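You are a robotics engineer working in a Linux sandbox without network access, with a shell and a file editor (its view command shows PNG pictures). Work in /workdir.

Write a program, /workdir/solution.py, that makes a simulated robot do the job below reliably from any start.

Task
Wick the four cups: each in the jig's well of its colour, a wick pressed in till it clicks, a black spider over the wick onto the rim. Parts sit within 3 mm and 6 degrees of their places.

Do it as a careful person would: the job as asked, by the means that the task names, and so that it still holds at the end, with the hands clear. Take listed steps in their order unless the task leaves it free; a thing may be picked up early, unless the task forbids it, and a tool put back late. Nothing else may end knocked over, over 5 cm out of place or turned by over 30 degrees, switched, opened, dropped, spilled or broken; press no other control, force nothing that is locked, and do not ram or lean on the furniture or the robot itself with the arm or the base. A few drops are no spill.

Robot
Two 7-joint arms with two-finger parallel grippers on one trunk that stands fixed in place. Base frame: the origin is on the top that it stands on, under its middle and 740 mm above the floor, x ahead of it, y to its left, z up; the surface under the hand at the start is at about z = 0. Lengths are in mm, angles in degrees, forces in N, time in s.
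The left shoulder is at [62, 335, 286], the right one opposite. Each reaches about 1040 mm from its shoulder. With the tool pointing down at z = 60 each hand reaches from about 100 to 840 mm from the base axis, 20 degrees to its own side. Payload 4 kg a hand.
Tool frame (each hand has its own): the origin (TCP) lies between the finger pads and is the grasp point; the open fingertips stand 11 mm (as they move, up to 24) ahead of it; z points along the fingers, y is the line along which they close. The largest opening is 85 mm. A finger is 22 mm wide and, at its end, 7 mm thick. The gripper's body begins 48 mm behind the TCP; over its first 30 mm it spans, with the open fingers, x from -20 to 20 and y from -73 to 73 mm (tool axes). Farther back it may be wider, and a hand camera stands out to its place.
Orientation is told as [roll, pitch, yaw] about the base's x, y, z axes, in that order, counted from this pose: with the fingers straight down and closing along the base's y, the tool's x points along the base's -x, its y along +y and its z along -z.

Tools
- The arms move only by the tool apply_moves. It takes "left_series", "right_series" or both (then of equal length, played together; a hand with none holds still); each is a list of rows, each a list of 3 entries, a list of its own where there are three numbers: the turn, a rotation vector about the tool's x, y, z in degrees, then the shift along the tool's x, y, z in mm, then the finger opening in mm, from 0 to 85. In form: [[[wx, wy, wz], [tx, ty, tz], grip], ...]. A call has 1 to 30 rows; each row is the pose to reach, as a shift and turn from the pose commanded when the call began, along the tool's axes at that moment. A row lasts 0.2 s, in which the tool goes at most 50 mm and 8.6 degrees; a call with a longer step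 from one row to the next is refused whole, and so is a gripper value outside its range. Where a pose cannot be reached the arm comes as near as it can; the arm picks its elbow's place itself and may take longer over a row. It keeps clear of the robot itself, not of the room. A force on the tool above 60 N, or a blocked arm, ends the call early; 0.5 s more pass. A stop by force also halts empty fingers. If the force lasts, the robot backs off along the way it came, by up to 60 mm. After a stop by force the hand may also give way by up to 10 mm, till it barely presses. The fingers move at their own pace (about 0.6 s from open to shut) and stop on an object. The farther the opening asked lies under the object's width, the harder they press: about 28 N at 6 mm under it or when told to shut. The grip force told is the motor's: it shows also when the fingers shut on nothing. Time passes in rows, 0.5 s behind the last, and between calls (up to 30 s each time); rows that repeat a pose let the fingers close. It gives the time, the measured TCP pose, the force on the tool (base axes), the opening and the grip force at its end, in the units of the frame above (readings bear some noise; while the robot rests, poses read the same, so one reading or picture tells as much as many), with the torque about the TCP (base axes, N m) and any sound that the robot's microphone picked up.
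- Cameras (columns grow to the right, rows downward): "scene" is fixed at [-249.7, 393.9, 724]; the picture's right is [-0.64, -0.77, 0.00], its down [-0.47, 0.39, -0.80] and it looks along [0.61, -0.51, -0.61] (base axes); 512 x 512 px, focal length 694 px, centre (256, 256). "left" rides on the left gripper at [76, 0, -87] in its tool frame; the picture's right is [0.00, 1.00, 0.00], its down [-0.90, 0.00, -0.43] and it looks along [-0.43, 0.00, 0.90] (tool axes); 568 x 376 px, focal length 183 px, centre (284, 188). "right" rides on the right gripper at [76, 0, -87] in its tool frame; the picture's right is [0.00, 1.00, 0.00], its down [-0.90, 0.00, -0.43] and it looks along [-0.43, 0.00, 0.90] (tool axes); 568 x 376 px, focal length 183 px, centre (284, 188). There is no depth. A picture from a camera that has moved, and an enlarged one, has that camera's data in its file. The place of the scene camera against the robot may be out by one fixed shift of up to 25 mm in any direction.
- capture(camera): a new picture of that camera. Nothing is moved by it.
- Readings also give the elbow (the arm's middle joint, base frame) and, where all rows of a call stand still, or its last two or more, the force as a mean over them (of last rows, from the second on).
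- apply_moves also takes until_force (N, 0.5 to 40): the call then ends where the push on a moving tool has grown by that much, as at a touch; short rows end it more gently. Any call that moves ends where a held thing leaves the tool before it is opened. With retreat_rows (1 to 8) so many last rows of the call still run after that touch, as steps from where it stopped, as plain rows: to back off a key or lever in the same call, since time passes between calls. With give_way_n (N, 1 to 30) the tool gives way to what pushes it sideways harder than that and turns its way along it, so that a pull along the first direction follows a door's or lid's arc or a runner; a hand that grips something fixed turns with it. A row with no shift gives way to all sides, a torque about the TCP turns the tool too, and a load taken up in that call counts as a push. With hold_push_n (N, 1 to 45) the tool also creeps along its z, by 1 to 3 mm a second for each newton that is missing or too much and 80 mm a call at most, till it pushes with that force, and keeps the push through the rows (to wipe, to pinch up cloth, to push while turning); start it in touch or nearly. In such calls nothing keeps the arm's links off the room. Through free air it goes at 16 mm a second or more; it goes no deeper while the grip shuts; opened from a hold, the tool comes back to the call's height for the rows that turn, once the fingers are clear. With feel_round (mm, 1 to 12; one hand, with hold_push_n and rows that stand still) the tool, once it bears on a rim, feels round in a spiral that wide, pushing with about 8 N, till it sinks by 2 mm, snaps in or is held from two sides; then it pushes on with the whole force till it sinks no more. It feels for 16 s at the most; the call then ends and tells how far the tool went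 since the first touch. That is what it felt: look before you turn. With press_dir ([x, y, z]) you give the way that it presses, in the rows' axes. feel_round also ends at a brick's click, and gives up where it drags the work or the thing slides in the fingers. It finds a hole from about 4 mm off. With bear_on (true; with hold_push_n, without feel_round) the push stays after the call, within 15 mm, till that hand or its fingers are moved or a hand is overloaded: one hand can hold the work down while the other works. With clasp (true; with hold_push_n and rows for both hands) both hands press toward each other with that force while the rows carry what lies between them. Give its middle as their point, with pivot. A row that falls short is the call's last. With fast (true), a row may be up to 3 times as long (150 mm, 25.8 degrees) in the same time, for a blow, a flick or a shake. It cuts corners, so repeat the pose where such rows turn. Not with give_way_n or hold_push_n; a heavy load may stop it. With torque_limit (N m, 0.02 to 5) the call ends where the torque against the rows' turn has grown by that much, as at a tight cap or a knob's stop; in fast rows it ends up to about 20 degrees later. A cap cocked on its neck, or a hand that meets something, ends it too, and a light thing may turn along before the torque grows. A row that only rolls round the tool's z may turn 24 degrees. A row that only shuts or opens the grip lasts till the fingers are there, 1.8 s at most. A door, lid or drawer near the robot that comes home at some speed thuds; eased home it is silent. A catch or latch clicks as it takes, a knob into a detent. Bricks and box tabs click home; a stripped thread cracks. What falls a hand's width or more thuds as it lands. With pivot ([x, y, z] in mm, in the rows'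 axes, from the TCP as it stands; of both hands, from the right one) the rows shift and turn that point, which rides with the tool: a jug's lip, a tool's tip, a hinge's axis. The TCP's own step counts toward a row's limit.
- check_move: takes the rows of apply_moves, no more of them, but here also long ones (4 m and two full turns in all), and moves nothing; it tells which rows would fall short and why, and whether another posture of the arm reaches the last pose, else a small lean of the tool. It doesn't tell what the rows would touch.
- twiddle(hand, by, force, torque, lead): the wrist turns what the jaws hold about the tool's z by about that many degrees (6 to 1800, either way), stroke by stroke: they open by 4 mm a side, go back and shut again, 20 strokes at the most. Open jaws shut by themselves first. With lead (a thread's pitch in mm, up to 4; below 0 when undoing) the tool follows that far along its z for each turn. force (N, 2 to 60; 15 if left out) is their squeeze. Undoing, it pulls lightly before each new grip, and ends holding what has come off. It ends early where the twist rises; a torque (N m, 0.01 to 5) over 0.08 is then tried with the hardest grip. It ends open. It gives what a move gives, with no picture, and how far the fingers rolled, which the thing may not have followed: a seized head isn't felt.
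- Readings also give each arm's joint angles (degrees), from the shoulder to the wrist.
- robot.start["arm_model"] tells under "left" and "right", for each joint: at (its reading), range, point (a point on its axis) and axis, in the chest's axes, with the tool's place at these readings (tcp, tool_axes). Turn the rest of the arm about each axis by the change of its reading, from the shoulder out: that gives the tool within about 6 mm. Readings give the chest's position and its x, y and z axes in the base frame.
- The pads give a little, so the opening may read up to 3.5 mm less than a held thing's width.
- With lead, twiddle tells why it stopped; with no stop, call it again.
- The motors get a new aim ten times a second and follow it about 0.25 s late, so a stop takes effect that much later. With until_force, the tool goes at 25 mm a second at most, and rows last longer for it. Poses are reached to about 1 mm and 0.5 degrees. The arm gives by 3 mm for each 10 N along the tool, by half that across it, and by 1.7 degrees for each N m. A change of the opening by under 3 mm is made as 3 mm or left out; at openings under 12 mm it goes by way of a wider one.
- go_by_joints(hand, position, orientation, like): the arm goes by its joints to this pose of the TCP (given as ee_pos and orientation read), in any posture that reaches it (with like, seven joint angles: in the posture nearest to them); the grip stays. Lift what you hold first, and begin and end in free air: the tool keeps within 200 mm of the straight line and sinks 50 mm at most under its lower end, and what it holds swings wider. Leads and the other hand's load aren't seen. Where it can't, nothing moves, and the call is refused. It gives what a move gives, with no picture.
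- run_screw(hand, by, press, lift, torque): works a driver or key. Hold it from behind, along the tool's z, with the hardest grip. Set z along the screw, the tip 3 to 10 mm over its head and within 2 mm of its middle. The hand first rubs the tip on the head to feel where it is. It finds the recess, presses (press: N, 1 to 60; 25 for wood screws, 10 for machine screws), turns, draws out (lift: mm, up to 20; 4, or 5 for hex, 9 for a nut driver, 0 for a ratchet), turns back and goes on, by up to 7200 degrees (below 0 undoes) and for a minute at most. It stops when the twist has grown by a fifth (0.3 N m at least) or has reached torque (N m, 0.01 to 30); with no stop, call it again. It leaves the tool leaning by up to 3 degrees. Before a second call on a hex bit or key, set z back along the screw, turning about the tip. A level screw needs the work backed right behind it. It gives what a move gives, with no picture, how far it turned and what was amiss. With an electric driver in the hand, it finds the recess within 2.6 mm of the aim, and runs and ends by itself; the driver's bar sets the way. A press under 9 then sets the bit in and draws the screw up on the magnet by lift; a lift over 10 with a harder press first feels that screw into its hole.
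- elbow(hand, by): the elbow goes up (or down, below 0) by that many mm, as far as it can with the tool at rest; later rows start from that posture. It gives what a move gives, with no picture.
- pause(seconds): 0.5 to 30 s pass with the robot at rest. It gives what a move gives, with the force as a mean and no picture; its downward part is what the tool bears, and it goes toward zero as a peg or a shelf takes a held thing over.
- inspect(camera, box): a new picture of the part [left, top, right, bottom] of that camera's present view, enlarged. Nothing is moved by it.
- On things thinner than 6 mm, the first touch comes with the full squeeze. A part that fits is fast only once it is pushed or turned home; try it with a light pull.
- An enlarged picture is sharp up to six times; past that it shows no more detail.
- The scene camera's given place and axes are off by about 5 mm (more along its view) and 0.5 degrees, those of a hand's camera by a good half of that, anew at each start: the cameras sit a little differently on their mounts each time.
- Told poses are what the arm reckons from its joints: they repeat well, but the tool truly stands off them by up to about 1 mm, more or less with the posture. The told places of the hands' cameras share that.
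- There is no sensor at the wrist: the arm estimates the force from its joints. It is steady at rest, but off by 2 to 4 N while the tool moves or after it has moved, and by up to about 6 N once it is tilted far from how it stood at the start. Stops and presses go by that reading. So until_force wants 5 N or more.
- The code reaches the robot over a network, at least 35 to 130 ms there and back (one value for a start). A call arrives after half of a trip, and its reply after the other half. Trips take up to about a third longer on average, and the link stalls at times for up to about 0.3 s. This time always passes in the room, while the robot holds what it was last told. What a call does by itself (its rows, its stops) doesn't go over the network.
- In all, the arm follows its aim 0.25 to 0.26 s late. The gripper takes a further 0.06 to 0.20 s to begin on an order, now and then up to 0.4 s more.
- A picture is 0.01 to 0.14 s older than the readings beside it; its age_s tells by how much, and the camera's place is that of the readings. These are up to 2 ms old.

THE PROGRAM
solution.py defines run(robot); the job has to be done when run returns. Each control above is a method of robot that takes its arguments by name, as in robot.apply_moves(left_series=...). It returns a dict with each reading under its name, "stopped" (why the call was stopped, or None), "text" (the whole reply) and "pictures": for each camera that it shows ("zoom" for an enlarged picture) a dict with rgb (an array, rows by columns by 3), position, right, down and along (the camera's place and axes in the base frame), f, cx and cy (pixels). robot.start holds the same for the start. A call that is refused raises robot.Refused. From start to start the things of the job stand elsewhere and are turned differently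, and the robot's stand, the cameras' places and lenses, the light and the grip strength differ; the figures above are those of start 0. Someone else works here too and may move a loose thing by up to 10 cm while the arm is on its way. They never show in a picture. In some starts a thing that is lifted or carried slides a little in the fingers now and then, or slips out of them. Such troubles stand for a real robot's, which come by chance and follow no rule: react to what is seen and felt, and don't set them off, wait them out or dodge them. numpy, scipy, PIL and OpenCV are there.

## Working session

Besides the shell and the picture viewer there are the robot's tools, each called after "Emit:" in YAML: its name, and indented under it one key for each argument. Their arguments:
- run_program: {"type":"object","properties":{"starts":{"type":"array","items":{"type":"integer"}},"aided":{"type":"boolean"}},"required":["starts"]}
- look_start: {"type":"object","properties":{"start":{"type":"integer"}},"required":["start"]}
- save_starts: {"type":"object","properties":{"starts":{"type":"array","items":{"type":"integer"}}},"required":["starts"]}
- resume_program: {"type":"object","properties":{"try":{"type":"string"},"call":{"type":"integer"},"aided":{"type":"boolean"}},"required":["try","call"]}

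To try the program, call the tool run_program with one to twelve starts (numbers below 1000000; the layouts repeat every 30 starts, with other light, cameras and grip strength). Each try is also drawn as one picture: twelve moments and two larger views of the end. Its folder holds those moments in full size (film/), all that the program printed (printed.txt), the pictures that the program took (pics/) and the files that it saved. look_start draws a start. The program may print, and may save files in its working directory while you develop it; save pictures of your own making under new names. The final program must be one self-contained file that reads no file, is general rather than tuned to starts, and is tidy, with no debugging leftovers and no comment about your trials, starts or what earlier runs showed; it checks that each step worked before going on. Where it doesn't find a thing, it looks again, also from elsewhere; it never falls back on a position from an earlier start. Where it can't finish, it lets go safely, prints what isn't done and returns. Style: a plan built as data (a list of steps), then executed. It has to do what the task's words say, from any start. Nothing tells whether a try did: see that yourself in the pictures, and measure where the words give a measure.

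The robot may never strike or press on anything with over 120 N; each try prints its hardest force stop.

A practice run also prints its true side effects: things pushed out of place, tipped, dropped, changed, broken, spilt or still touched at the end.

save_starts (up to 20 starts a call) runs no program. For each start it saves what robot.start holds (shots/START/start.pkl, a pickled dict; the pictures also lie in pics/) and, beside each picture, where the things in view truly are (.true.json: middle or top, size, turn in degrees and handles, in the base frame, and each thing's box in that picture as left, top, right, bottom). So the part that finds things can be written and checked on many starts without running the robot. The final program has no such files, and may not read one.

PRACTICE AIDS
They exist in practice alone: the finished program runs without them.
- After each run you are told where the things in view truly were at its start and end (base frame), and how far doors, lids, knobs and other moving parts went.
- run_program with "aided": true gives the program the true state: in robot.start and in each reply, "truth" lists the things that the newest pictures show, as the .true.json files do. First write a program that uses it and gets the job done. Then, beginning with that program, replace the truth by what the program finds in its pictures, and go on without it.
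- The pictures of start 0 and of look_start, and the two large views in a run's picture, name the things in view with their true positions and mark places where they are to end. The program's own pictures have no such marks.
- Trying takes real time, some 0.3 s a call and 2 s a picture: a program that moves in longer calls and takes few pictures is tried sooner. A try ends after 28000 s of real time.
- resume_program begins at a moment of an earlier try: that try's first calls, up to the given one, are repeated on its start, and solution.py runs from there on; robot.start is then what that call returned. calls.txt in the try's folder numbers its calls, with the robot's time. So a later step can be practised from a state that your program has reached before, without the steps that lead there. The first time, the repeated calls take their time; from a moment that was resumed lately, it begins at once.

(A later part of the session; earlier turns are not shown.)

```bash
cd /workdir; cat dev/src/35_things.py
```

```text
# ---------------------------------------------------------------- the things

def threefold(solid):
    return [solid @ spin(angle).T for angle in (0.0, 120.0, 240.0)]


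def strip(half_width, start, end, z):
    """The two long sides of a bar that lies along x."""
    return [np.array([[start, y, z], [end, y, z]]) for y in (-half_width, half_width)]


def leaflet_slice(low, high):
    return np.vstack([box((LEAFLET_LEAN * z,), (-LEAFLET_HALF, LEAFLET_HALF), (z,)) for z in (low, high)])


ROBOT_SOLIDS = [lathe((radius, 0.0), (radius, top)) + [x, y, 0.0] for x, y, radius, top in
                ((0, 0, 50, 900), (45, 0, 35, 95), (60, 330, 50, 330), (60, -330, 50, 330))]
JIG_SOLID = box((-JIG_HALF[0], JIG_HALF[0]), (-JIG_HALF[1], JIG_HALF[1]), (0.0, JIG_TOP))
JIG = Shape([], [rectangle(JIG_HALF, JIG_TOP)]
            + [rectangle(LABEL_HALF, JIG_TOP, x, LABEL_Y) for x in WELL_X]
            + [ring(26.8, JIG_TOP, x, WELL_Y) for x in WELL_X], any_edge, 5.0)
LEAFLET = Shape([leaflet_slice(0.0, LEAFLET_TOP)], [], bright_inside, 6.0)

# A colour's tint on a label against the jig's wood, and its hue on a cup's rim against the cup's inside.
LABEL_TINT = {"pink": (0.06, -0.26), "teal": (-0.54, -0.51), "orange": (0.08, 0.21), "purple": (0.01, -0.56)}
RIM_HUE = {"pink": 0.0, "teal": -148.0, "orange": 59.0, "purple": -67.0}


@dataclass
class Rest:
    """A way in which a part can lie on a level top: its pose, and its edges as seen from above."""
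    pose: Pose
    curves: list
    yaws: np.ndarray
    pixel: float
    leeway: np.ndarray


@dataclass(eq=False)
class Kind:
    """A kind of part: how it looks, how it is held and where it belongs."""
    name: str
    shape: Shape
    shape_in_well: Shape
    standing: Rest
    lying: Rest
    support: float          # the least share of its outline that has to lie on edges
    period: float           # the turn after which it looks the same; 0 if it is round
    radius: float
    height: float
    width: float            # of what the fingers close on
    opening: float
    squeeze: float
    finger_heights: tuple   # of the fingertips over its foot: when it stands, when it lies
    finger_depth: float     # how far the fingertips reach past the pinch
    hover: float            # its foot's height before it goes in
    seat: float


UPRIGHT = upright(0.0, 0.0, 0.0)
CUP_SHAPE = Shape([lathe((25.9, 0.0), (25.9, 59.0), (25.2, CUP_HEIGHT))], [ring(24.0, CUP_HEIGHT)], colour_edge, 2.0)
WICK_DISC = Shape([lathe((WICK_RADIUS, 0.0), (WICK_RADIUS, 1.0), (2.5, 4.0))], [], any_edge, 1.0)
SPIDER_SHAPE = Shape([lathe((7.7, 7.0), (7.7, 23.7), (2.3, SPIDER_HEIGHT))]
                     + threefold(box((0.0, SPIDER_RADIUS), (-3.3, 3.3), (7.3, 9.8)))
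                     + threefold(np.vstack([box((26.3, SPIDER_RADIUS), (-3.3, 3.3), (7.3,)),
                                            box((28.3, SPIDER_RADIUS), (-3.3, 3.3), (0.0,))])),
                     [], dark_inside, 1.0)

CUP = Kind(
    "cup", CUP_SHAPE, CUP_SHAPE,
    Rest(UPRIGHT, [ring(23.5, CUP_HEIGHT)], np.zeros(1), 1.5, freedom(2, 2)),
    Rest(Pose(np.array([-30.0, 0.0, CUP_RADIUS]), turn([0.0, 90.0, 0.0])), strip(26.5, -30.0, 30.0, CUP_RADIUS),
         np.arange(0.0, 180.0, 5.0), 2.5, freedom(10, 3, yaw=5)),
    support=0.45, period=0.0, radius=CUP_RADIUS, height=CUP_HEIGHT, width=52.0, opening=66.0, squeeze=46.0,
    finger_heights=(34.0, 18.0), finger_depth=10.0, hover=JIG_TOP + 12.0, seat=WELL_FLOOR)
WICK = Kind(
    "wick", Shape(WICK_DISC.solids + [lathe((1.6, 4.0), (1.6, 91.5))], [], any_edge, 1.0),
    Shape([lathe((1.6, 40.0), (1.6, 91.5))], [], any_edge, 1.0),
    Rest(UPRIGHT, [ring(WICK_RADIUS, 1.0)], np.zeros(1), 1.0, freedom(2, 2)),
    Rest(Pose(np.array([-46.0, 0.0, WICK_RADIUS]), turn([0.0, 95.2, 0.0])), strip(1.6, -42.0, 46.0, 5.5),
         np.arange(0.0, 180.0, 2.0), 1.0, freedom(8, 1.5, yaw=2.5)),
    support=0.55, period=0.0, radius=WICK_RADIUS, height=WICK_HEIGHT, width=3.0, opening=24.0, squeeze=0.0,
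    finger_heights=(64.0, 26.0), finger_depth=14.0, hover=RIM + 12.0, seat=WICK_SEAT)
SPIDER = Kind(
    "spider", SPIDER_SHAPE, SPIDER_SHAPE,
    Rest(UPRIGHT, [leg for side in strip(3.6, 8.0, SPIDER_RADIUS, 9.0) for leg in threefold(side)],
         np.arange(0.0, 120.0, 6.0), 1.2, freedom(2, 2, yaw=5)),
    None,
    support=0.52, period=120.0, radius=SPIDER_RADIUS, height=SPIDER_HEIGHT, width=15.4, opening=30.0, squeeze=8.0,
    finger_heights=(12.0, 12.0), finger_depth=4.0, hover=WICK_SEAT + WICK_HEIGHT + 12.0, seat=SPIDER_SEAT)
KINDS = (CUP, WICK, SPIDER)


@dataclass(eq=False)
class Part:
    kind: Kind
    pose: Pose
    colour: str = None
    support: float = 0.0

    @property
    def solids(self):
        return self.kind.shape.placed(self.pose)

    @property
    def corners(self):
        return np.vstack(self.solids)

    def surroundings(self, margin):
        """Points that span the part and a margin round it."""
        return np.vstack([self.corners[::5] + shift for shift in margin * along(np.arange(0.0, 360.0, 90.0))])

    @property
    def middle(self):
        return self.pose.points(UP * self.kind.height / 2)

    @property
    def level(self):
        """The height of what it rests on."""
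        return float(self.corners[:, 2].min())

    @property
    def lies(self):
        return self.pose.lean > 50.0


# ---------------------------------------------------------------- recognising

def cup_colour(view, pose):
    """The colour of a cup's rim or, if its mouth is turned away, of its wall; None if it has none."""
    if pose.inverse().points(view.eye.p)[2] > CUP_HEIGHT + 30.0:
        painted, plain = ring(25.0, 59.7), lathe((20.0, CUP_HEIGHT), (14.0, CUP_HEIGHT))
    else:
        painted, plain = lathe((12.0, 20.0), (12.0, 40.0)), lathe((48.0, -15.0), (48.0, 75.0))
    painted, plain = view.colour_at(pose.points(painted)), view.colour_at(pose.points(plain))
    if painted is None or plain is None or np.linalg.norm((painted - plain)[1:]) < 0.04:
        return None
    hue = bearing((painted - plain)[1:])
    return min(RIM_HUE, key=lambda name: abs(wrap(RIM_HUE[name] - hue)))


def recognise(kind, views, guess, leeway, frame=None, shape=None):
    """The part of that kind which the views show near a guessed pose, or None."""
    sighting = fit(shape or kind.shape, guess, views, leeway, frame)
    if sighting.support < kind.support or sighting.seen < 0.25:
        return None
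    part = Part(kind, sighting.pose, support=sighting.support)
    if kind is CUP:
        part.colour = next(filter(None, (cup_colour(view, part.pose) for view in views)), None)
        return part if part.colour else None
    if kind is WICK and shape is None:
        return part if fit(WICK_DISC, part.pose, views, freedom(0.3, 0.3)).support > 0.45 else None
    return part


def candidates(kind, rest, view, centre, radius, level):
    """Rough sightings of parts that rest in that way at about that level around a place."""
    found = []
    for place in likely_places(view, rest.curves, level, centre, radius, rest.pixel, rest.yaws, 10):
        for about in (0.0, 180.0) if rest is kind.lying else (0.0,):
            guess = place @ upright(0.0, 0.0, 0.0, about) @ rest.pose
            sighting = fit(kind.shape, guess, [view], rest.leeway + freedom(z=1.0), place)
            if sighting.support > 0.7 * kind.support and sighting.seen > 0.25:
                found.append(Part(kind, sighting.pose, support=sighting.support))
    return distinct(found)


def distinct(parts):
    """The best supported of those sightings that overlap."""
    kept = []
    for part in sorted(filter(None, parts), key=lambda part: -part.support):
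        if all(np.linalg.norm(part.middle - other.middle) > part.kind.radius + 8.0 for other in kept):
            kept.append(part)
    return kept


def read_labels(views, jig):
    """The labels' colours along the jig, and how badly their tints match those colours."""
    tints = []
    for x in WELL_X:
        label = jig.points(block((x - 16, x + 16), (-43, -33), (JIG_TOP, JIG_TOP), 5.0))
        wood = jig.points(np.vstack([block((at - 2, at + 2), (-46, -30), (JIG_TOP, JIG_TOP), 4.0)
                                     for at in (x - 31, x + 31)]))
        pairs = [(view.colour_at(label), view.colour_at(wood)) for view in views]
        steps = [(a - b)[1:] for a, b in pairs if a is not None and b is not None]
        tints.append(np.median(steps, axis=0) if steps else None)

    def mismatch(colours):
        return min(np.mean([0.25 if tint is None else np.linalg.norm(tint / vividness - LABEL_TINT[colour])
                            for tint, colour in zip(tints, colours)]) for vividness in np.geomspace(0.6, 2.4, 13))
    colours = min(permutations(LABEL_TINT), key=mismatch)
    return colours, mismatch(colours)


def find_jig(view, centre):
    places = likely_places(view, JIG.marks, 0.0, centre, 330.0, 3.0, np.arange(0.0, 360.0, 3.0), 5)
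    sightings = [fit(JIG, place, [view], freedom(4, 4, 4, 0.5, 0.5, 2)) for place in places]
    rated = [(sighting.support * np.sqrt(sighting.seen) - read_labels([view], sighting.pose)[1], sighting)
             for sighting in sightings if sighting.support > 0.5]
    rating, sighting = max(rated, key=lambda pair: pair[0], default=(0.0, None))
    return sighting if rating > 0.3 else None


def find_leaflet(view, centre):
    foot = [np.array([[0.0, -LEAFLET_HALF, 0.0], [0.0, LEAFLET_HALF, 0.0]])]
    places = likely_places(view, foot, 0.0, centre, 280.0, 3.0, np.arange(-30.0, 31.0, 2.0), 12)
    sightings = [fit(LEAFLET, place, [view], freedom(5, 40, yaw=2), place) for place in places]
    best = max(sightings, key=lambda sighting: sighting.support * np.sqrt(sighting.seen), default=None)
    return best.pose if best and best.support > 0.5 and best.seen > 0.25 else None


def find_boards(view, centre, radius):
    """The solids of the boards around a place."""
    found = []
    for half in BOARD_HALVES:
        shape = Shape([], [rectangle(half, BOARD_TOP)], colour_edge, 4.0)
        solid = box((-half[0], half[0]), (-half[1], half[1]), (0.0, BOARD_TOP))
        for place in likely_places(view, shape.marks, 0.0, centre, radius, 3.0, np.arange(0.0, 180.0, 3.0), 3):
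            sighting = fit(shape, place, [view], freedom(3, 3, yaw=2))
            if sighting.support > 0.5 and sighting.seen > 0.6:
                found.append((sighting.support, sighting.pose.points(solid)))
    boards = []
    for _, solid in sorted(found, key=lambda pair: -pair[0]):
        if all(apart(solid.mean(0), other.mean(0)) > 150.0 for other in boards):
            boards.append(solid)
    return boards
```

```bash
cd /workdir; cat dev/src/40_job.py
```

```text
# ---------------------------------------------------------------- choosing poses

def hold(part, heading, tilt):
    """The tool's pose on a part, with heading and tilt told in the part's own frame."""
    kind, R = part.kind, attitude(heading, tilt)
    pinch = kind.finger_heights[part.lies] - kind.finger_depth * R[2, 2] + 11.0 * abs(R[2, 0])
    pose = part.pose @ Pose(UP * pinch - R[:, 2] * (fingertip(kind.width) - kind.finger_depth), R)
    ends = box((-11.0, 11.0), (-kind.opening / 2, kind.opening / 2), (fingertip(kind.width),))
    return pose.shifted(UP * max(0.0, part.level + 1.0 - pose.points(ends)[:, 2].min()))


def awkwardness(side, pose, points, room, level):
    """The cost of bringing a hand down to a pose over a level top; infinite if it cannot be done."""
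    cost = strain(side, pose) + 0.3 * strain(side, pose.shifted(UP * 70.0))
    if cost == np.inf or pose.points(points[points[:, 2] < -30.0])[:, 2].min() < level + 10.0:
        return np.inf
    placed = pose.points(points)
    return cost + next((penalty for margin, penalty in ((14, 0.0), (8, 5.0), (4, 14.0))
                        if room.rise(placed, margin, level) <= 0.0), np.inf)


@dataclass
class Move:
    """An arm's way to take a part and to bring it into a pose."""
    arm: Arm
    held: Pose
    target: Pose


def plan_move(arm, part, targets, room_at_part, room_at_target):
    """The least awkward way to bring a part into one of the target poses, or None."""
    kind, points = part.kind, hand_points(part.kind.opening)
    least, best = np.inf, None
    for tilt in sorted(range(-64, 65, 8) if part.lies else range(-16, 37, 4), key=abs):
        slant = 0.5 * abs(abs(tilt) - 48) if part.lies else 0.5 * abs(tilt)
        for heading in range(0, 360, 15):
            grasp = hold(part, heading, tilt)
            if slant >= least or abs(grasp.R[2, 1]) > 0.2:
                continue
            taking = slant + 30.0 * abs(grasp.R[2, 1]) + awkwardness(arm.side, grasp, points, room_at_part, part.level)
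            tool = part.pose.inverse() @ grasp
            for target in targets if taking < least else ():
                for yaw in np.arange(0.0, 360.0, kind.period or 15.0):
                    turned = target @ upright(0.0, 0.0, 0.0, yaw)
                    cost = taking + awkwardness(arm.side, turned @ tool, points, room_at_target, min(target.p[2], JIG_TOP))
                    if cost < least:
                        least, best = cost, Move(arm, tool.inverse(), turned)
    return best


def lookout(arm, room, point, distance, swing):
    """A pose from which a hand's camera looks down on a point, turned aside by about the swing."""
    gaze, points = np.array([-0.17, 0.0, 0.985]), hand_points(arm.opening)
    least, best = np.inf, None
    for farther in (0.0, 50.0, 100.0):
        for tilt in range(-40, 33, 8):
            for aside in range(-60, 61, 20):
                R = attitude(arm.outward(point) + swing + aside, tilt)
                pose = Pose(point - R @ (arm.camera.place.p + (distance + farther) * gaze), R)
                cost = strain(arm.side, pose) + 0.3 * abs(tilt) + 0.2 * abs(aside) + 0.1 * farther
                if cost < least and pose.p[2] > FREE_AIR + 25.0 and room.rise(pose.points(points), 20) <= 0.0:
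                    least, best = cost, pose
    return best


# ---------------------------------------------------------------- the job

SEARCH_AREAS = [np.array([x, y, 0.0]) for x in (170.0, 400.0, 630.0) for y in (-580.0, -290.0, 0.0, 290.0, 580.0)]
SEARCH_RADIUS = 190.0
ATTEMPTS, ROUNDS = 5, 3


@dataclass(frozen=True)
class Step:
    """Put a part of this kind into the well of this colour."""
    kind: Kind
    colour: str

    def __str__(self):
        return f"the {self.kind.name} for the {self.colour} well"


class Job:
    """The two arms, what is known of the table, and the handling of the parts."""

    def __init__(self, robot):
        self.arms = {side: Arm(robot, side) for side in SHOULDER}
        self.busy = None
        self.jig = self.leaflet = None
        self.boards, self.loose, self.wells = [], [], {}
        self.seated = {}
        self.missed_at = None

    # ---- what is known

    def seat(self, kind, colour):
        return self.jig @ upright(self.wells[colour], WELL_Y, kind.seat, 90.0)

    def next_kind(self, colour):
        return next((kind for kind in KINDS if Step(kind, colour) not in self.seated), None)

    def fixtures(self):
        """Solids that stand above the table and hold no parts."""
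        heights = np.linspace(0.0, LEAFLET_TOP, 14)
        slices = [leaflet_slice(low, high) for low, high in zip(heights, heights[1:])] if self.leaflet else []
        return ROBOT_SOLIDS + [self.leaflet.points(solid) for solid in slices]

    def tops(self):
        """Solids that parts can rest on."""
        return self.boards + ([self.jig.points(JIG_SOLID)] if self.jig else [])

    def seated_solids(self, except_colour=None):
        return [solid for step, part in self.seated.items() if step.colour != except_colour for solid in part.solids]

    def room(self, except_part=None, except_colour=None):
        loose = [solid for part in self.loose if part is not except_part for solid in part.solids]
        return Room(self.fixtures() + self.tops() + loose + self.seated_solids(except_colour))

    # ---- looking about

    def park(self, arm):
        arm.opening = 85.0
        arm.travel(Pose(np.array([330.0, SHOULDER[arm.side][1], HIGH]), attitude(0.0)), self.room())

    def use(self, arm):
        """Give the table to one arm."""
        if self.busy not in (None, arm):
            self.park(self.busy)
        self.busy = arm
        return arm

    def nearest_arms(self, point):
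        return sorted(self.arms.values(),
                      key=lambda arm: apart(point, SHOULDER[arm.side]) - 100.0 * (arm is self.busy))

    def overlook(self, point, distance, swing=0.0, arms=None):
        """Bring a camera over a point; gives its arm, or None if no arm gets there."""
        for arm in arms or self.nearest_arms(point):
            arm.opening = 85.0
            pose = lookout(arm, self.room(), point, distance, swing)
            if pose:
                self.use(arm).travel(pose, self.room())
                return arm
        return None

    def survey(self, arm):
        """Find the jig, the leaflet and the boards, and learn how the arm's camera sits."""
        inward = -np.sign(SHOULDER[arm.side][1])
        for x, y, heading in ((330.0, -60.0, 0.0), (380.0, 0.0, 35.0), (280.0, -120.0, 60.0), (420.0, -150.0, 10.0)):
            self.use(arm).travel(Pose(np.array([x, inward * y, HIGH]), attitude(inward * heading, -8.0)), self.room())
            view = arm.camera.look()
            self.leaflet = self.leaflet or find_leaflet(view, (520.0, 0.0))
            sighting = find_jig(arm.camera.look(box((50, 500), (-280, 280), (JIG_TOP,)), self.seated_solids()), (280, 0))
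            if sighting and self.calibrate(arm, sighting):
                view.eye = view.told @ arm.camera.mount
                self.boards = max(self.boards, find_boards(view, (300.0, 0.0), 560.0), key=len)
                return
        raise Setback(f"the {arm.side} camera does not find the jig")

    def calibrate(self, arm, first):
        self.jig = upright(*first.pose.p[:2], 0.0, first.pose.yaw)
        sightings = [first]
        for swing in (-65.0, 0.0, 65.0):
            if self.overlook(self.jig.p + UP * JIG_TOP, 270.0, swing, [arm]):
                view = arm.camera.look(self.jig.points(JIG_SOLID), self.seated_solids())
                sightings.append(fit(JIG, self.jig, [view], freedom(7, 7, 7, 0.6, 0.6, 1.2)))
        sightings = [sighting for sighting in sightings if sighting.support > 0.5]
        if len(sightings) < 3:
            return False
        mount, jig, miss = true_mount(sightings)
        colours, mismatch = read_labels([match[0] for sighting in sightings for match in sighting.matches], jig)
        if miss > 0.9 or mismatch > 0.28:
            return False
        arm.camera.mount, self.jig, self.wells = mount, jig, dict(zip(colours, WELL_X))
        return True

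    def scan(self, centre, kinds, thorough=False, swing=0.0):
        """Look over an area and note anew which loose parts of these kinds lie in it."""
        centre = np.array([centre[0], centre[1], BOARD_TOP])
        arm = self.overlook(centre, 330.0, swing)
        if arm is None:
            return
        blinds = self.fixtures() + self.seated_solids()
        view = arm.camera.look(ring(SEARCH_RADIUS - 20.0, 30.0, *centre[:2]), blinds)
        tops = Room(self.tops())
        for kind in kinds:
            rests = [rest for rest in (kind.standing, kind.lying if thorough else None) if rest]
            levels = (BOARD_TOP / 2, JIG_TOP) if thorough and apart(centre, self.jig.p) < 300.0 else (BOARD_TOP / 2,)
            rough = [part for rest in rests for level in levels
                     for part in candidates(kind, rest, view, centre, SEARCH_RADIUS, level)]
            known = [part for part in self.loose if part.kind is kind and apart(part.middle, centre) < SEARCH_RADIUS - 40]
            found = [self.confirm(arm, part, view, tops, blinds) for part in distinct(rough)]
            if thorough:
                found += [self.find_in_well(arm, kind, colour) for colour in self.wells
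                          if self.next_kind(colour) is kind and apart(self.seat(kind, colour).p, centre) < SEARCH_RADIUS]
            found = distinct(found)
            self.loose = found + [part for part in self.loose if part not in known and not any(
                part.kind is kind and apart(part.middle, new.middle) < kind.radius + 8.0 for new in found)]

    def confirm(self, arm, rough, view, tops, blinds):
        """Check a rough sighting in an enlarged picture, on the level of what it rests on."""
        ray = rough.middle - view.eye.p
        guess = rough.pose.shifted(ray / ray[2] * (tops.ground(rough.middle[None])[0] - rough.level))
        close = arm.camera.look(rough.surroundings(12.0), blinds)
        leeway = freedom(3, 3, 1.5, yaw=4.0 if rough.lies or rough.kind.period else 0.0)
        return recognise(rough.kind, [close], guess, leeway, Pose(rough.middle))

    def find_in_well(self, arm, kind, colour):
        """A part that has fallen into, or onto, its place."""
        guess = Part(kind, self.seat(kind, colour))
        view = arm.camera.look(guess.surroundings(25.0), self.seated_solids(colour))
        leeway = freedom(4, 4, 4, 10, 10, 40.0 if kind.period else 0.0)
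        return recognise(kind, [view], guess.pose, leeway, shape=kind.shape_in_well)

    def find(self, step):
        """A loose part for a step: looked for where it was last seen, then all over the table."""
        def fitting():
            return [part for part in self.loose if part.kind is step.kind and part.colour in (None, step.colour)]
        goal = self.seat(step.kind, step.colour).p
        mislaid, self.missed_at = self.missed_at, None
        if mislaid is not None:
            goal = centre = mislaid
        elif fitting():
            centre = min(fitting(), key=lambda part: apart(part.middle, goal)).middle
        else:
            centre = self.jig.p
        looks = [(centre, mislaid is not None, 0.0), (centre, True, 70.0)]
        areas = sorted(SEARCH_AREAS, key=lambda area: apart(area, centre))
        looks += [(area, True, swing) for swing in (0.0, -70.0) for area in areas]
        for area, thorough, swing in looks:
            self.scan(area, [step.kind], thorough, swing)
            if fitting():
                return min(fitting(), key=lambda part: apart(part.middle, goal))
        return None

    # ---- handling

    def plan(self, part, targets, colour=None):
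        for arm in self.nearest_arms(part.middle):
            move = plan_move(arm, part, targets, self.room(part), self.room(part, colour))
            if move:
                return move
        return None

    def free_spots(self, part):
        """Upright poses on flat, free ground, the nearest to a part first."""
        points = block((150, 560), (-560, 560), (0, 0), 45.0)
        room, reach = self.room(part), int(part.kind.radius) + 12
        level = Room(self.boards).ground(points)
        rim = np.array([room.ground(points + shift) for shift in reach * along(np.arange(0.0, 360.0, 45.0))])
        free = np.all(rim == level, axis=0) & (room.ground(points, reach + 14) <= BOARD_TOP)
        spots = [upright(*point[:2], z) for point, z in zip(points[free], level[free])]
        return sorted(spots, key=lambda spot: apart(spot.p, part.middle))

    def measure(self, arm, part, slack):
        """Fit a part anew in a close picture; it may have been moved since it was last seen."""
        in_well = part.level > BOARD_TOP + 3.0 and apart(part.pose.p, self.jig.p) < JIG_HALF[0]
        leeway = slack * freedom(4, 4, 3, 2, 2, 5.0 if part.lies or part.kind.period else 0.0)
        view = arm.camera.look(part.surroundings(10.0))
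        seen = recognise(part.kind, [view], part.pose, leeway, Pose(part.middle),
                         part.kind.shape_in_well if in_well else None)
        if seen is None:
            self.missed_at = part.middle
            self.loose.remove(part)
            raise Setback(f"the {part.kind.name} is no longer where it was")
        part.pose = seen.pose
        if seen.colour != part.colour and not part.lies:
            part.colour = seen.colour
            raise Setback(f"that cup is {seen.colour}")

    def take(self, part, move):
        """Close in on a part, measuring it twice on the way, and grip it."""
        arm, kind = self.use(move.arm), part.kind
        arm.opening = kind.opening

        def grasp():
            pose = part.pose if part.pose.lean > 3.0 else upright(*part.pose.p, part.pose.yaw)
            return pose @ move.held.inverse()
        arm.travel(grasp().shifted(UP * 60.0), self.room())
        self.measure(arm, part, 1.0)
        arm.settle(grasp().shifted(UP * 45.0))
        for _ in range(3):
            if not arm.feel(UP * (grasp().p[2] - arm.aim.p[2])):
                break
        if arm.pose.p[2] > grasp().p[2] + 3.0:
            self.missed_at = part.middle
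            raise Setback(f"the fingers met something beside the {kind.name}")
        self.measure(arm, part, 0.5)
        if np.linalg.norm(grasp().p - arm.pose.p) > 1.0:
            arm.settle(grasp())
        self.loose.remove(part)
        self.missed_at = part.middle
        arm.grip(kind.squeeze)
        arm.holds = Part(kind, move.held, part.colour)
        if not self.gripped(arm):
            raise Setback(f"the fingers closed on {arm.width:.0f} mm, not on the {kind.name}")

    @staticmethod
    def gripped(arm):
        return arm.holds is not None and arm.holds.kind.squeeze + 1.5 < arm.width < arm.holds.kind.width + 3.0

    @staticmethod
    def in_hand(arm):
        return Part(arm.holds.kind, arm.pose @ arm.holds.pose, arm.holds.colour)

    def measure_in_hand(self, arm):
        """See how the part sits between the fingers now."""
        part, kind = self.in_hand(arm), arm.holds.kind
        axis, across = part.pose.R[:, 2], arm.pose.R[:, 1]
        pinch = arm.pose.points(UP * (fingertip(kind.width) - kind.finger_depth))
        frame = Pose(pinch, np.column_stack([np.cross(across, axis), across, axis]))
        view = arm.camera.look(part.surroundings(10.0))
        for slack in (1.0, 3.0):
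            leeway = slack * freedom(1.5, 0.7, 3.0, 0.7, 2.0, 6.0 if kind.period else 0.0)
            seen = recognise(kind, [view], part.pose, leeway, frame)
            if seen and seen.support > kind.support + 0.05 and self.gripped(arm):
                arm.holds.pose = arm.pose.inverse() @ seen.pose
                return
        raise Setback(f"the {kind.name} does not sit in the fingers as it should")

    def placing(self, arm, target):
        """The tool's pose that stands the held part on a target, with the least turn."""
        part = self.in_hand(arm)
        turning = wrap(target.yaw - part.pose.yaw, part.kind.period) if part.kind.period else 0.0
        return upright(*target.p, part.pose.yaw + turning) @ arm.holds.pose.inverse()

    def carry(self, move, height):
        """Bring the held part over its target, with its foot at that height."""
        arm = move.arm
        arm.travel(move.target.at_height(height) @ arm.holds.pose.inverse(), self.room(), arm.holds.corners)
        self.measure_in_hand(arm)

    def lower(self, arm, level):
        """Feel down till the held part bears on something; gives how far its foot is above the level."""
        for _ in range(5):
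            before = self.in_hand(arm).pose.p[2] - level
            arm.feel(-UP * (before + 4.0))
            above = self.in_hand(arm).pose.p[2] - level
            if above < 1.8 or before - above < 1.0:
                break
        return above

    def let_go(self, arm):
        """Open the fingers and rise clear."""
        part = self.in_hand(arm)
        arm.go(arm.aim.at_height(arm.pose.p[2]))
        arm.grip(part.kind.opening)
        arm.holds = None
        arm.go(arm.aim.shifted(UP * 65.0), 20.0)
        return part

    def set_down(self, move):
        """Stand the held part on a free spot."""
        self.carry(move, move.target.p[2] + CARRY_HEIGHT)
        move.arm.settle(self.placing(move.arm, move.target).shifted(UP * 15.0))
        self.lower(move.arm, move.target.p[2])
        self.loose.append(self.let_go(move.arm))
        self.missed_at = move.target.p

    def aim_at(self, arm, step):
        """The seat as it shows from here: the well for a cup, the cup for the rest."""
        seat, blinds = self.seat(step.kind, step.colour), self.in_hand(arm).solids
        if step.kind is CUP:
            view = arm.camera.look(ring(95.0, JIG_TOP, *seat.p[:2]), blinds + self.seated_solids())
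            sighting = fit(JIG, self.jig, [view], freedom(2.5, 2.5, 1.0, yaw=0.8), Pose(seat.p))
            if sighting.support < 0.45:
                raise Setback("the jig is not where it was")
            self.jig = sighting.pose.at_height(0.0)
            return self.seat(CUP, step.colour)
        cup = self.seated[Step(CUP, step.colour)]
        view = arm.camera.look(cup.surroundings(8.0), blinds)
        seen = recognise(CUP, [view], self.seat(CUP, step.colour), freedom(2.5, 2.5, 1.0))
        if seen is None:
            raise Setback(f"the {step.colour} cup does not show in its well")
        return upright(*seen.pose.p[:2], seat.p[2], seat.yaw)

    def press(self, arm):
        """Push the wick down, a little at a time, till it clicks."""
        arm.rest()
        idle, start = arm.force[2], arm.pose.p[2]
        while not any("snap" in sound or "click" in sound for sound in arm.heard):
            if arm.force[2] - idle > 40.0 or arm.aim.p[2] < start - 24.0 or arm.pose.p[2] < start - 8.0:
                return False
            arm.go(arm.aim.shifted(-UP * 2.0))
        return True

    def insert(self, arm, step):
        """Line the held part up with its seat and push it home."""
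        kind = step.kind
        for _ in range(3):
            seat = self.aim_at(arm, step)
            arm.settle(self.placing(arm, seat.at_height(kind.hover - 5.0)))
            arm.heard = []
            above = self.lower(arm, seat.p[2])
            if not self.gripped(arm):
                break
            if self.press(arm) if kind is WICK and above < 5.0 else above < 2.5:
                return
            arm.go(self.placing(arm, seat.at_height(kind.hover)), 10.0)
            self.measure_in_hand(arm)
        raise Setback(f"the {kind.name} does not go home")

    def sits_right(self, arm, step):
        """The part in a step's seat if it shows there as it should, else None."""
        kind, seat = step.kind, self.seat(step.kind, step.colour)
        view = arm.camera.look(Part(kind, seat).surroundings(10.0), self.seated_solids(step.colour))
        leeway = freedom(2, 2, 0, 2, 2) if kind is WICK else freedom(3, 3, 3, 1.5, 1.5, 5.0 if kind.period else 0.0)
        part = recognise(kind, [view], seat, leeway, shape=kind.shape_in_well)
        if part is None or part.colour not in (None, step.colour):
            return None
        turned = abs(wrap(part.pose.yaw - seat.yaw, kind.period)) if kind.period else 0.0
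        off = part.pose.p - seat.p
        return part if apart(off, (0, 0)) < 4.5 and abs(off[2]) < 2.5 and part.pose.lean < 4.5 and turned < 4.5 else None

    def verify(self, arm, step):
        """Check a step's outcome from here and, failing that, from two other sides."""
        part = self.sits_right(arm, step)
        for swing in (50.0, -50.0):
            if part is None and self.overlook(self.seat(step.kind, step.colour).p + UP * 20.0, 230.0, swing):
                part = self.sits_right(self.busy, step)
        if part is None:
            self.missed_at = self.seat(step.kind, step.colour).p
            raise Setback(f"the {step.kind.name} does not sit right")
        self.seated[step] = part

    def put(self, step, part):
        """Carry out a step with a part; one that lies or is hard to reach is first stood on a free spot."""
        move = None if part.lies else self.plan(part, [self.seat(step.kind, step.colour)], step.colour)
        if move is None:
            spots = self.free_spots(part)
            move = self.plan(part, spots[:12]) or self.plan(part, spots[12::4])
            if move is None:
                raise Setback(f"no hand can get at the {part.kind.name}")
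            self.take(part, move)
            self.set_down(move)
            return
        self.take(part, move)
        self.carry(move, step.kind.hover)
        self.insert(move.arm, step)
        self.let_go(move.arm)
        self.missed_at = None
        self.verify(move.arm, step)

    def recover(self):
        """After a setback: set down what is still held, open the fingers and rise."""
        arm = self.busy
        arm.rest()
        arm.aim = arm.pose
        if self.gripped(arm):
            part = self.in_hand(arm)
            for spot in self.free_spots(part):
                pose = upright(*spot.p, part.pose.yaw + arm.outward(spot.p) - arm.outward(part.pose.p)) @ arm.holds.pose.inverse()
                if awkwardness(arm.side, pose, hand_points(part.kind.opening), self.room(), spot.p[2]) < np.inf:
                    arm.travel(pose.shifted(UP * CARRY_HEIGHT), self.room(), arm.holds.corners)
                    break
            self.lower(arm, 0.0)
        if arm.holds:
            self.missed_at = self.let_go(arm).middle
        arm.go(arm.aim.at_height(max(arm.aim.p[2], FREE_AIR + 25.0)))

    def carry_out(self, step):
        """Try a step till it is done, or till there is no part for it or no attempt left."""
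        for _ in range(ATTEMPTS):
            if self.next_kind(step.colour) is not step.kind:
                return
            try:
                part = self.find(step)
                if part is None:
                    print(f"Cannot find {step}.")
                    return
                self.put(step, part)
            except Setback as setback:
                print(f"With {step}: {setback}.")
                self.recover()

    def review(self):
        """Look at every well once more; a spider that no longer sits right has to be put again."""
        for step in [step for step in self.seated if step.kind is SPIDER]:
            try:
                self.overlook(self.seat(SPIDER, step.colour).p + UP * 20.0, 230.0)
                self.verify(self.busy, step)
            except Setback as setback:
                print(f"With {step}: {setback}.")
                del self.seated[step]

    def withdraw(self):
        """Let go of anything that is still held and take the hand away from the table."""
        for action in (self.recover, lambda: self.park(self.busy)) if self.busy else ():
            try:
                action()
            except (Setback, self.busy.robot.Refused) as trouble:
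                print(f"While withdrawing: {trouble}.")

    def prepare(self):
        for arm in self.arms.values():
            arm.go(arm.aim.at_height(max(arm.aim.p[2], HIGH + 10.0)))
            arm.pass_through(arm.arc(arm.aim, Pose(np.array([330.0, SHOULDER[arm.side][1], HIGH]), attitude(0.0))))
            arm.keep_elbow_up()
        for arm in (self.arms["right"], self.arms["left"]):
            self.survey(arm)
            side = np.sign(SHOULDER[arm.side][1])
            areas = [board.mean(0) for board in self.boards if board.mean(0)[1] * side > 0]
            for area in areas or [(300.0, 300.0 * side)]:
                self.scan(area, KINDS)

    def make_plan(self):
        """All cups, the nearest to the jig first; then the wicks and the spiders, the farthest well first."""
        def cup_distance(colour):
            return min((apart(part.middle, self.jig.p) for part in self.loose if part.colour == colour), default=np.inf)
        stock = [part.middle for part in self.loose if part.kind is not CUP] or [self.jig.p]
        far_first = sorted(self.wells, key=lambda colour: -apart(self.seat(CUP, colour).p, np.mean(stock, axis=0)))
        return ([Step(CUP, colour) for colour in sorted(self.wells, key=cup_distance)]
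                + [Step(kind, colour) for kind in (WICK, SPIDER) for colour in far_first])


def run(robot):
    job = Job(robot)
    plan = [Step(kind, colour) for kind in KINDS for colour in LABEL_TINT]
    try:
        job.prepare()
        plan = job.make_plan()
        for _ in range(ROUNDS):
            for step in plan:
                job.carry_out(step)
            job.review()
            if all(step in job.seated for step in plan):
                break
    except (Setback, robot.Refused) as trouble:
        print(f"Cannot go on: {trouble}.")
    job.withdraw()
    for step in plan:
        if step not in job.seated:
            print(f"Not done: {step}.")
```

```bash
cd /workdir; for f in dev/build.sh dev/debug.py dev/replay.py dev/snap.py dev/drop.py dev/t_drop.py dev/t_views.py dev/v.py dev/mont.py; do echo "=== $f"; cat $f; done; ls runs; ls dev
```

```text
=== dev/build.sh
#!/bin/sh
# usage: build.sh [extra dev files]; with no argument the clean program
cd /workdir && cat dev/src/*.py "$@" > solution.py && python3 -m py_compile solution.py && wc -l solution.py
=== dev/debug.py


# ---- dev logging
import pickle, time, traceback
_LOG = open('dev.log', 'w'); _VIEWS = []; _T = {'t': 0, 'n': 0}
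np.set_printoptions(suppress=True, linewidth=200, precision=1)
def dlog(*a): print(f"{_T['t']:6.1f} p{_T['n']:03d}", *a, file=_LOG, flush=True)
def _fmt(x):
    if isinstance(x, Part): return f"{x.colour or ''} {x.kind.name}@{np.round(x.pose.p,1)} yaw{x.pose.yaw:.0f} lean{x.pose.lean:.1f} s{x.support:.2f}"
    if isinstance(x, Pose): return f"{np.round(x.p,1)} yaw{x.yaw:.1f}"
    if isinstance(x, Move):
        g = x.target @ x.held.inverse(); return f"{x.arm.side} to {_fmt(x.target)} polar{np.round(x.arm.polar(g))}"
    if isinstance(x, Arm): return f"{x.side[0]}{np.round(x.pose.p,1)} w{x.width}"
    if isinstance(x, Kind): return x.name
    if isinstance(x, (list, tuple)): return '[' + ', '.join(_fmt(y) for y in x[:12]) + ']'
    if isinstance(x, float): return f"{x:.1f}"
    return str(x)[:80]
def _wrap(cls, name, after=None):
    f = getattr(cls, name)
    def g(self, *a, **k):
        try: r = f(self, *a, **k)
        except Setback as e:
            dlog('  !', name, e); raise
        dlog(name, after(self, r, *a) if after else _fmt(a) + ' -> ' + _fmt(r)); return r
    setattr(cls, name, g)
_note = Arm.note
def _n(self, reply):
    _note(self, reply); _T['t'] = reply.get('time', 0)
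    if reply.get('heard'): dlog('    heard', reply['heard'])
    if reply['stopped'] and 'as much as was asked' not in reply['stopped']: dlog('    STOP', reply['stopped'][:90], self.pose.p, self.width)
Arm.note = _n
_wrap(Job, 'calibrate', lambda s, r, arm, f: f"{r} {arm.camera.mount.p} jig {_fmt(s.jig)} {list(s.wells)}")
_wrap(Job, 'survey', lambda s, r, arm: f"leaflet {s.leaflet and _fmt(s.leaflet)} boards {[b.mean(0)[:2] for b in s.boards]}")
_wrap(Job, 'scan', lambda s, r, c, kinds, *a: f"{np.round(c[:2])} {a} " + _fmt([p for p in s.loose if p.kind in kinds]))
_wrap(Job, 'plan', lambda s, r, *a: _fmt(r))
_wrap(Job, 'measure', lambda s, r, arm, p, k: _fmt(p))
_wrap(Job, 'take', lambda s, r, p, m: _fmt(m.arm))
_mih = Job.measure_in_hand
def _m(self, arm):
    b = arm.holds.pose
    try: _mih(self, arm)
    except Setback as e: dlog('  !', e); raise
    a = arm.holds.pose; dlog('in hand', 'shift', a.p - b.p, 'turn', b.offset_to(a)[0])
Job.measure_in_hand = _m
_wrap(Job, 'aim_at', lambda s, r, *a: _fmt(r))
_wrap(Job, 'lower', lambda s, r, arm, l: f"above {r:.1f} F{arm.force}")
_wrap(Job, 'press', lambda s, r, arm: f"{r} F{arm.force} foot {s.in_hand(arm).pose.p}")
_wrap(Job, 'sits_right', lambda s, r, arm, st: f"{st} {_fmt(r)} seat {_fmt(s.seat(st.kind, st.colour))}")
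_wrap(Job, 'recover', lambda s, r: f"{_fmt(s.busy)} missed {s.missed_at}")
class _Rec:
    def __init__(self, robot):
        self.r = robot; self.Refused = robot.Refused; self.start = robot.start; self.n = 0
        self.f = open('replies.pkl', 'wb'); self.dump('start', {}, robot.start)
    def dump(self, name, kw, rep):
        d = dict(rep); d['pictures'] = {c: {k: v for k, v in p.items() if k != 'rgb'} for c, p in rep.get('pictures', {}).items()}
        d.pop('text', None); pickle.dump((self.n, name, kw, d), self.f); self.f.flush()
    def __getattr__(self, name):
        def call(**kw):
            self.n += 1; _T['n'] = self.n
            try: rep = getattr(self.r, name)(**kw)
            except self.Refused as e:
                self.dump(name, kw, {'refused': str(e)}); raise
            self.dump(name, kw, rep); return rep
        return call
_run = run
def run(robot):
    t = time.process_time()
    try: _run(robot if hasattr(type(robot), 'replay') else _Rec(robot))
    except Exception:
        dlog(traceback.format_exc()); raise
    finally: dlog('END cpu', round(time.process_time() - t))
=== dev/replay.py
"""Replay a recorded run offline: from replay import *; ns, robot = load(run); ns['run'](robot)"""
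import pickle, glob, os, sys, numpy as np, cv2
from PIL import Image
class End(BaseException): pass
class Refused(Exception): pass
def replies(run):
    out=[]
    with open(f'/workdir/runs/{run}/replies.pkl','rb') as f:
        while True:
            try: out.append(pickle.load(f))
            except EOFError: return out
class Robot:
    replay=True; Refused=Refused
    def __init__(self,run,ns,stop=None):
        self.run=run; self.log=replies(run); self.n=0; self.ns=ns; self.stop=stop; self.start=self.log[0][3]
        self.files=sorted((f for f in glob.glob(f'/workdir/runs/{run}/pics/*.png') if not os.path.basename(f).startswith('000')),key=lambda f:int(os.path.basename(f).split('_')[0]))
    def __getattr__(self,name):
        def call(**kw):
            self.n+=1; self.ns['_T']['n']=self.n
            if self.n>=len(self.log) or (self.stop and self.n>self.stop): raise End
            n,nm,k,rep=self.log[self.n]
            if nm!=name: print('DIVERGED at',n,nm,name); raise End
            if 'refused' in rep: raise Refused(rep['refused'])
            for c,p in rep['pictures'].items():
                p['rgb']=np.array(Image.open(self.files.pop(0)).convert('RGB'))
            rep=dict(rep); rep['pictures']={c:dict(p) for c,p in rep['pictures'].items()}
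            for p in self.log[self.n][3]['pictures'].values(): p.pop('rgb')
            return rep
        return call
def load(run,stop=None,own=False):
    os.chdir('/tmp')
    import types
    m=types.ModuleType('sol'); sys.modules['sol']=m; ns=m.__dict__
    if own: src=open(f'/workdir/runs/{run}/solution.py').read()
    else: src=''.join(open(f).read() for f in sorted(glob.glob('/workdir/dev/src/*.py')))+open('/workdir/dev/debug.py').read()
    exec(compile(src,'sol','exec'),ns)
    V=ns['View']; init=V.__init__; ns['VIEWS']={}
    def i2(self,picture,mount,blinds=()):
        init(self,picture,mount,blinds); self.rgb=np.asarray(picture['rgb']); self.n=ns['_T']['n']; ns['VIEWS'][self.n]=self
        for k in sorted(ns['VIEWS'])[:-25]: del ns['VIEWS'][k]
    V.__init__=i2
    J=ns['Job']; ji=J.__init__
    def j2(self,robot): ns['JOB']=self; ji(self,robot)
    J.__init__=j2
    return ns,Robot(run,ns,stop)
def play(ns,robot):
    try: ns['run'](robot)
    except End: pass
    except Exception as e: print('raised',repr(e))
def draw(view,items=(),s=1):
    i=view.rgb.astype(float); im=np.ascontiguousarray(cv2.resize(np.clip(i*190/np.percentile(i,80),0,255).astype(np.uint8),None,fx=s,fy=s,interpolation=cv2.INTER_CUBIC))
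    for c in cv2.findContours(view.open,cv2.RETR_LIST,cv2.CHAIN_APPROX_NONE)[0]: cv2.polylines(im,[(c*s).astype(np.int32)],True,(0,255,0))
    for (shape,pose),col in zip(items,[(255,0,0),(0,0,255),(255,255,0),(255,0,255)]*9):
        P,n,_=view.outline(shape,pose)
        for u in view.project(pose.points(P)): cv2.circle(im,(int((u[0]*s-.5)*16),int((u[1]*s-.5)*16)),12,col,-1,cv2.LINE_AA,4)
    cv2.putText(im,str(view.n),(4,14),0,.5,(255,255,0))
    return im
def tile(ims,cols=2):
    h=max(i.shape[0] for i in ims);w=max(i.shape[1] for i in ims);W=np.zeros((h*((len(ims)+cols-1)//cols),w*min(cols,len(ims)),3),np.uint8)
    for k,i in enumerate(ims): W[k//cols*h:k//cols*h+i.shape[0],k%cols*w:k%cols*w+i.shape[1]]=i
    Image.fromarray(W).save('/workdir/dev/m.png')
=== dev/snap.py
"""snap.py test.py run:call ... : builds a solution that restores the job's state after one of those calls and runs test(job, robot)."""
import sys,base64,subprocess,zlib;sys.path.insert(0,'/workdir/dev')
from replay import *
def state(run,call):
    cache=f'/workdir/runs/{run}/state{call}.pkl'
    if not os.path.exists(cache):
        ns,r=load(run,stop=call,own=True);play(ns,r);j=ns['JOB']
        P=lambda p:None if p is None else (p.p.tolist(),p.R.tolist())
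        T=lambda p:None if p is None else (p.kind.name,P(p.pose),p.colour,p.support)
        rep=[x[3] for x in r.log[:call+1] if 'left_ee_pos' in x[3]][-1]
        st=dict(key=[float(rep['time'])]+list(rep['left_ee_pos'])+list(rep['right_ee_pos']),name=f'{run}:{call}',jig=P(j.jig),leaflet=P(j.leaflet),boards=[b.tolist() for b in j.boards],wells=j.wells,loose=[T(p) for p in j.loose],
            seated=[(s.kind.name,s.colour,T(p)) for s,p in j.seated.items()],missed=None if j.missed_at is None else list(map(float,j.missed_at)),busy=j.busy.side,
            arms={s:(P(a.camera.mount),a.opening,T(a.holds),P(a.aim)) for s,a in j.arms.items()})
        pickle.dump(st,open(cache,'wb'))
    return pickle.load(open(cache,'rb'))
if __name__=='__main__':
    S=[state(a.split(':')[0],int(a.split(':')[1])) for a in sys.argv[2:]]
    open('/workdir/dev/restore.py','w').write(f'''
import base64, zlib
_ST = pickle.loads(zlib.decompress(base64.b64decode({base64.b64encode(zlib.compress(pickle.dumps(S)))!r})))
def restore(robot):
    j = Job(robot); K = {{k.name: k for k in KINDS}}; r = robot.start
    s = min(_ST, key=lambda s: np.abs(np.array(s['key']) - np.r_[r['time'], r['left_ee_pos'], r['right_ee_pos']]).sum()); dlog('restored', s['name'])
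    P = lambda p: None if p is None else Pose(np.array(p[0]), np.array(p[1]))
    T = lambda t: None if t is None else Part(K[t[0]], P(t[1]), t[2], t[3])
    j.jig, j.leaflet, j.boards, j.wells = P(s['jig']), P(s['leaflet']), [np.array(b) for b in s['boards']], s['wells']
    j.loose = [T(t) for t in s['loose']]; j.seated = {{Step(K[k], c): T(t) for k, c, t in s['seated']}}
    j.missed_at = None if s['missed'] is None else np.array(s['missed']); j.busy = j.arms[s['busy']]
    for side, (m, o, h, a) in s['arms'].items():
        arm = j.arms[side]; arm.camera.mount, arm.opening, arm.holds, arm.aim = P(m), o, T(h), P(a)
    return j
def _run(robot): test(restore(robot), robot)
''')
    subprocess.run(['/workdir/dev/build.sh','dev/debug.py','dev/restore.py',sys.argv[1]])
=== dev/drop.py


# ---- dev: let parts go on the way, to see how they come to rest
import random
_pt = Arm.pass_through
_DROP = {'on': False}
def _drop_through(self, poses):
    if not (_DROP['on'] and self.holds and len(poses) > 5):
        return _pt(self, poses)
    _DROP['on'] = False
    k = random.randrange(1, len(poses))
    first = max(0, k - 25)
    if first: _pt(self, poses[:first])
    part = poses[first:k + 3]
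    rows = [[w.tolist(), t.tolist(), self.opening if i + first < k else self.holds.kind.width + 12] for i, (w, t) in enumerate(self.aim.offset_to(p) for p in part)]
    self.opening = self.holds.kind.width + 12
    self.note(self.robot.apply_moves(**{f"{self.side}_series": rows})); self.aim = part[-1]
    dlog('DROP', self.holds.kind.name, k, 'of', len(poses), (poses[k] @ self.holds.pose).p)
    raise Setback("dropped for a test")
Arm.pass_through = _drop_through
=== dev/t_drop.py
def _run(robot):
    job = Job(robot); job.prepare(); plan = job.make_plan()
    random.seed(int(job.jig.p[0] * 1000))
    for step in plan[:4]:
        try:
            part = next(p for p in job.loose if p.colour == step.colour)
            move = job.plan(part, [job.seat(step.kind, step.colour)], step.colour)
            job.take(part, move); _DROP['on'] = True
            job.carry(move, step.kind.hover)
        except (Setback, ValueError, AttributeError) as e:
            arm = job.busy; arm.holds = None; arm.go(arm.aim.at_height(220.0))
        job.scan(job.jig.p + [0, 100, 0], [CUP])
    job.overlook(job.jig.p + [0, 100, 0], 330.0); job.busy.camera.look(box((100, 500), (job.jig.p[1] - 150, job.jig.p[1] + 350), (0,)))
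    job.park(job.busy)
=== dev/t_views.py
def test(job, robot):
    out = []
    init = View.__init__
    def i2(self, picture, mount, blinds=()):
        init(self, picture, mount, blinds); self.raw = (dict(picture, rgb=np.asarray(picture['rgb'], np.float16)), (mount.p, mount.R), list(blinds))
    View.__init__ = i2
    side = 1 if not job.seated else -1
    for off in ((40, 130 * side), (20, 20 * side)):
        centre = job.jig.p + [off[0], off[1], 20.0]
        views = []
        for d in (0.0, 120.0, 240.0):
            arm = job.overlook(centre + 90.0 * along(d), 290.0)
            if arm: views.append(arm.camera.look(ring(160.0, 30.0, *centre[:2]), job.fixtures()).raw)
        out.append((centre, views))
    pickle.dump((out, robot.r.capture(camera='scene').get('truth')), open('views.pkl', 'wb'))
=== dev/v.py
import sys,time;sys.path.insert(0,'/workdir/dev')
from rec import *
for f in ('10_head','20_motion','30_vision','35_things'): exec(open(f'/workdir/dev/src/{f}.py').read())
np.set_printoptions(suppress=True,linewidth=200)
ID=Pose(np.zeros(3))
def mk(e,k=None,mount=ID,extra=()):
    tool=Pose(e['p'],e['R'])
    return View(e['pic'] if k is None else e['zooms'][k],mount,[tool.points(s) for s in gripper_solids(e['width'])]+list(extra))
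def nrm(i): return np.clip(i.astype(float)*190/np.percentile(i,80),0,255).astype(np.uint8)
def draw(pic,view,shape=None,pose=None,col=(255,0,0),im=None,s=1):
    if im is None:
        im=cv2.resize(nrm(pic['rgb']),None,fx=s,fy=s,interpolation=cv2.INTER_CUBIC)
        for c in cv2.findContours(view.open,cv2.RETR_LIST,cv2.CHAIN_APPROX_NONE)[0]: cv2.polylines(im,[(c*s).astype(np.int32)],True,(0,255,0))
    if shape is not None:
        P,n,_=view.outline(shape,pose)
        for u in view.project(pose.points(P)): cv2.circle(im,(int((u[0]*s-.5)*16),int((u[1]*s-.5)*16)),12,col,-1,cv2.LINE_AA,4)
    return im
def tj(e):
    j=[t for t in e['truth'] if t['name']=='wicking jig'];return upright(*j[0]['centre'][:2],0,j[0]['yaw']) if j else None
def tpose(t):
    c=np.array(t['centre'],float)
    if t['name']=='wick spider': c=c-spin(t['yaw'])@[0,6.1,0]
    return upright(c[0],c[1],t['foot_top_z'][0],t['yaw']+90)
MO={k:Pose(*v) for k,v in pickle.load(open('/workdir/dev/mounts.pkl','rb')).items()}
NAME={'cup':'candle cup','wick':'stiff wick','spider':'wick spider'}
def truth(e,kind,near): 
    c=[t for t in e['truth'] if t['name']==NAME[kind]]
    return min(c,key=lambda t:np.linalg.norm(tpose(t).p-near)) if c else None
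=== dev/mont.py
import sys,glob
from PIL import Image,ImageDraw
def mont(files,out,cols=3,scale=1.0):
    ims=[Image.open(f).convert('RGB') for f in files]
    w=int(max(i.width for i in ims)*scale);h=int(max(i.height for i in ims)*scale)
    W=Image.new('RGB',(w*cols,h*((len(ims)+cols-1)//cols)))
    for k,(i,f) in enumerate(zip(ims,files)):
        i=i.resize((int(i.width*scale),int(i.height*scale)),Image.LANCZOS)
        ImageDraw.Draw(i).text((3,3),f.split('/')[-1],fill=(255,255,0))
        W.paste(i,((k%cols)*w,(k//cols)*h))
    W.save(out)
if __name__=='__main__':
    d=sys.argv[1];cols=int(sys.argv[2]);scale=float(sys.argv[3])
    fs=[]
    for a in sys.argv[4:]:
        if '-' in a:
            lo,hi=map(int,a.split('-'));fs+=[f for f in sorted(glob.glob(d+'/pics/*.png')) if lo<=int(f.split('/')[-1].split('_')[0])<=hi]
        else: fs+=sorted(glob.glob(f'{d}/pics/{int(a):03d}_*.png'))
    mont(fs,'dev/m.png',cols,scale)
003_start1
004_start1
005_start25
006_start1
007_start2
008_start0
008_start10
008_start13
008_start16
008_start17
008_start20
008_start23
008_start25
008_start26
008_start29
008_start3
008_start7
009_start2
010_start0
010_start16
010_start23
010_start25
010_start3
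010_start7
011_start3
012_start101
012_start104
012_start105
012_start106
012_start108
012_start109
012_start111
012_start17
012_start20
012_start26
012_start29
012_start3
013_start0
013_start11
013_start2
013_start20
013_start23
013_start8
014_start1
014_start12
014_start22
014_start27
014_start5
014_start9
015_start0
016_start2
017_start8
018_start11
019_start20
020_start23
021_start5
022_start9
023_start22
024_start27
025_start1
a.png
aided.py
base.py
build.sh
debug.py
drop.py
layouts.py
m.png
mont.py
mounts.pkl
old_motion.py
plan.png
plan.py
rec.py
replay.py
restore.py
scenes.png
snap.py
src
t1.py
t2.py
t3.py
t4.py
t5.py
t6.py
t7.py
t8.py
t9.py
t_drop.py
t_views.py
tab.py
util.py
v.py
```

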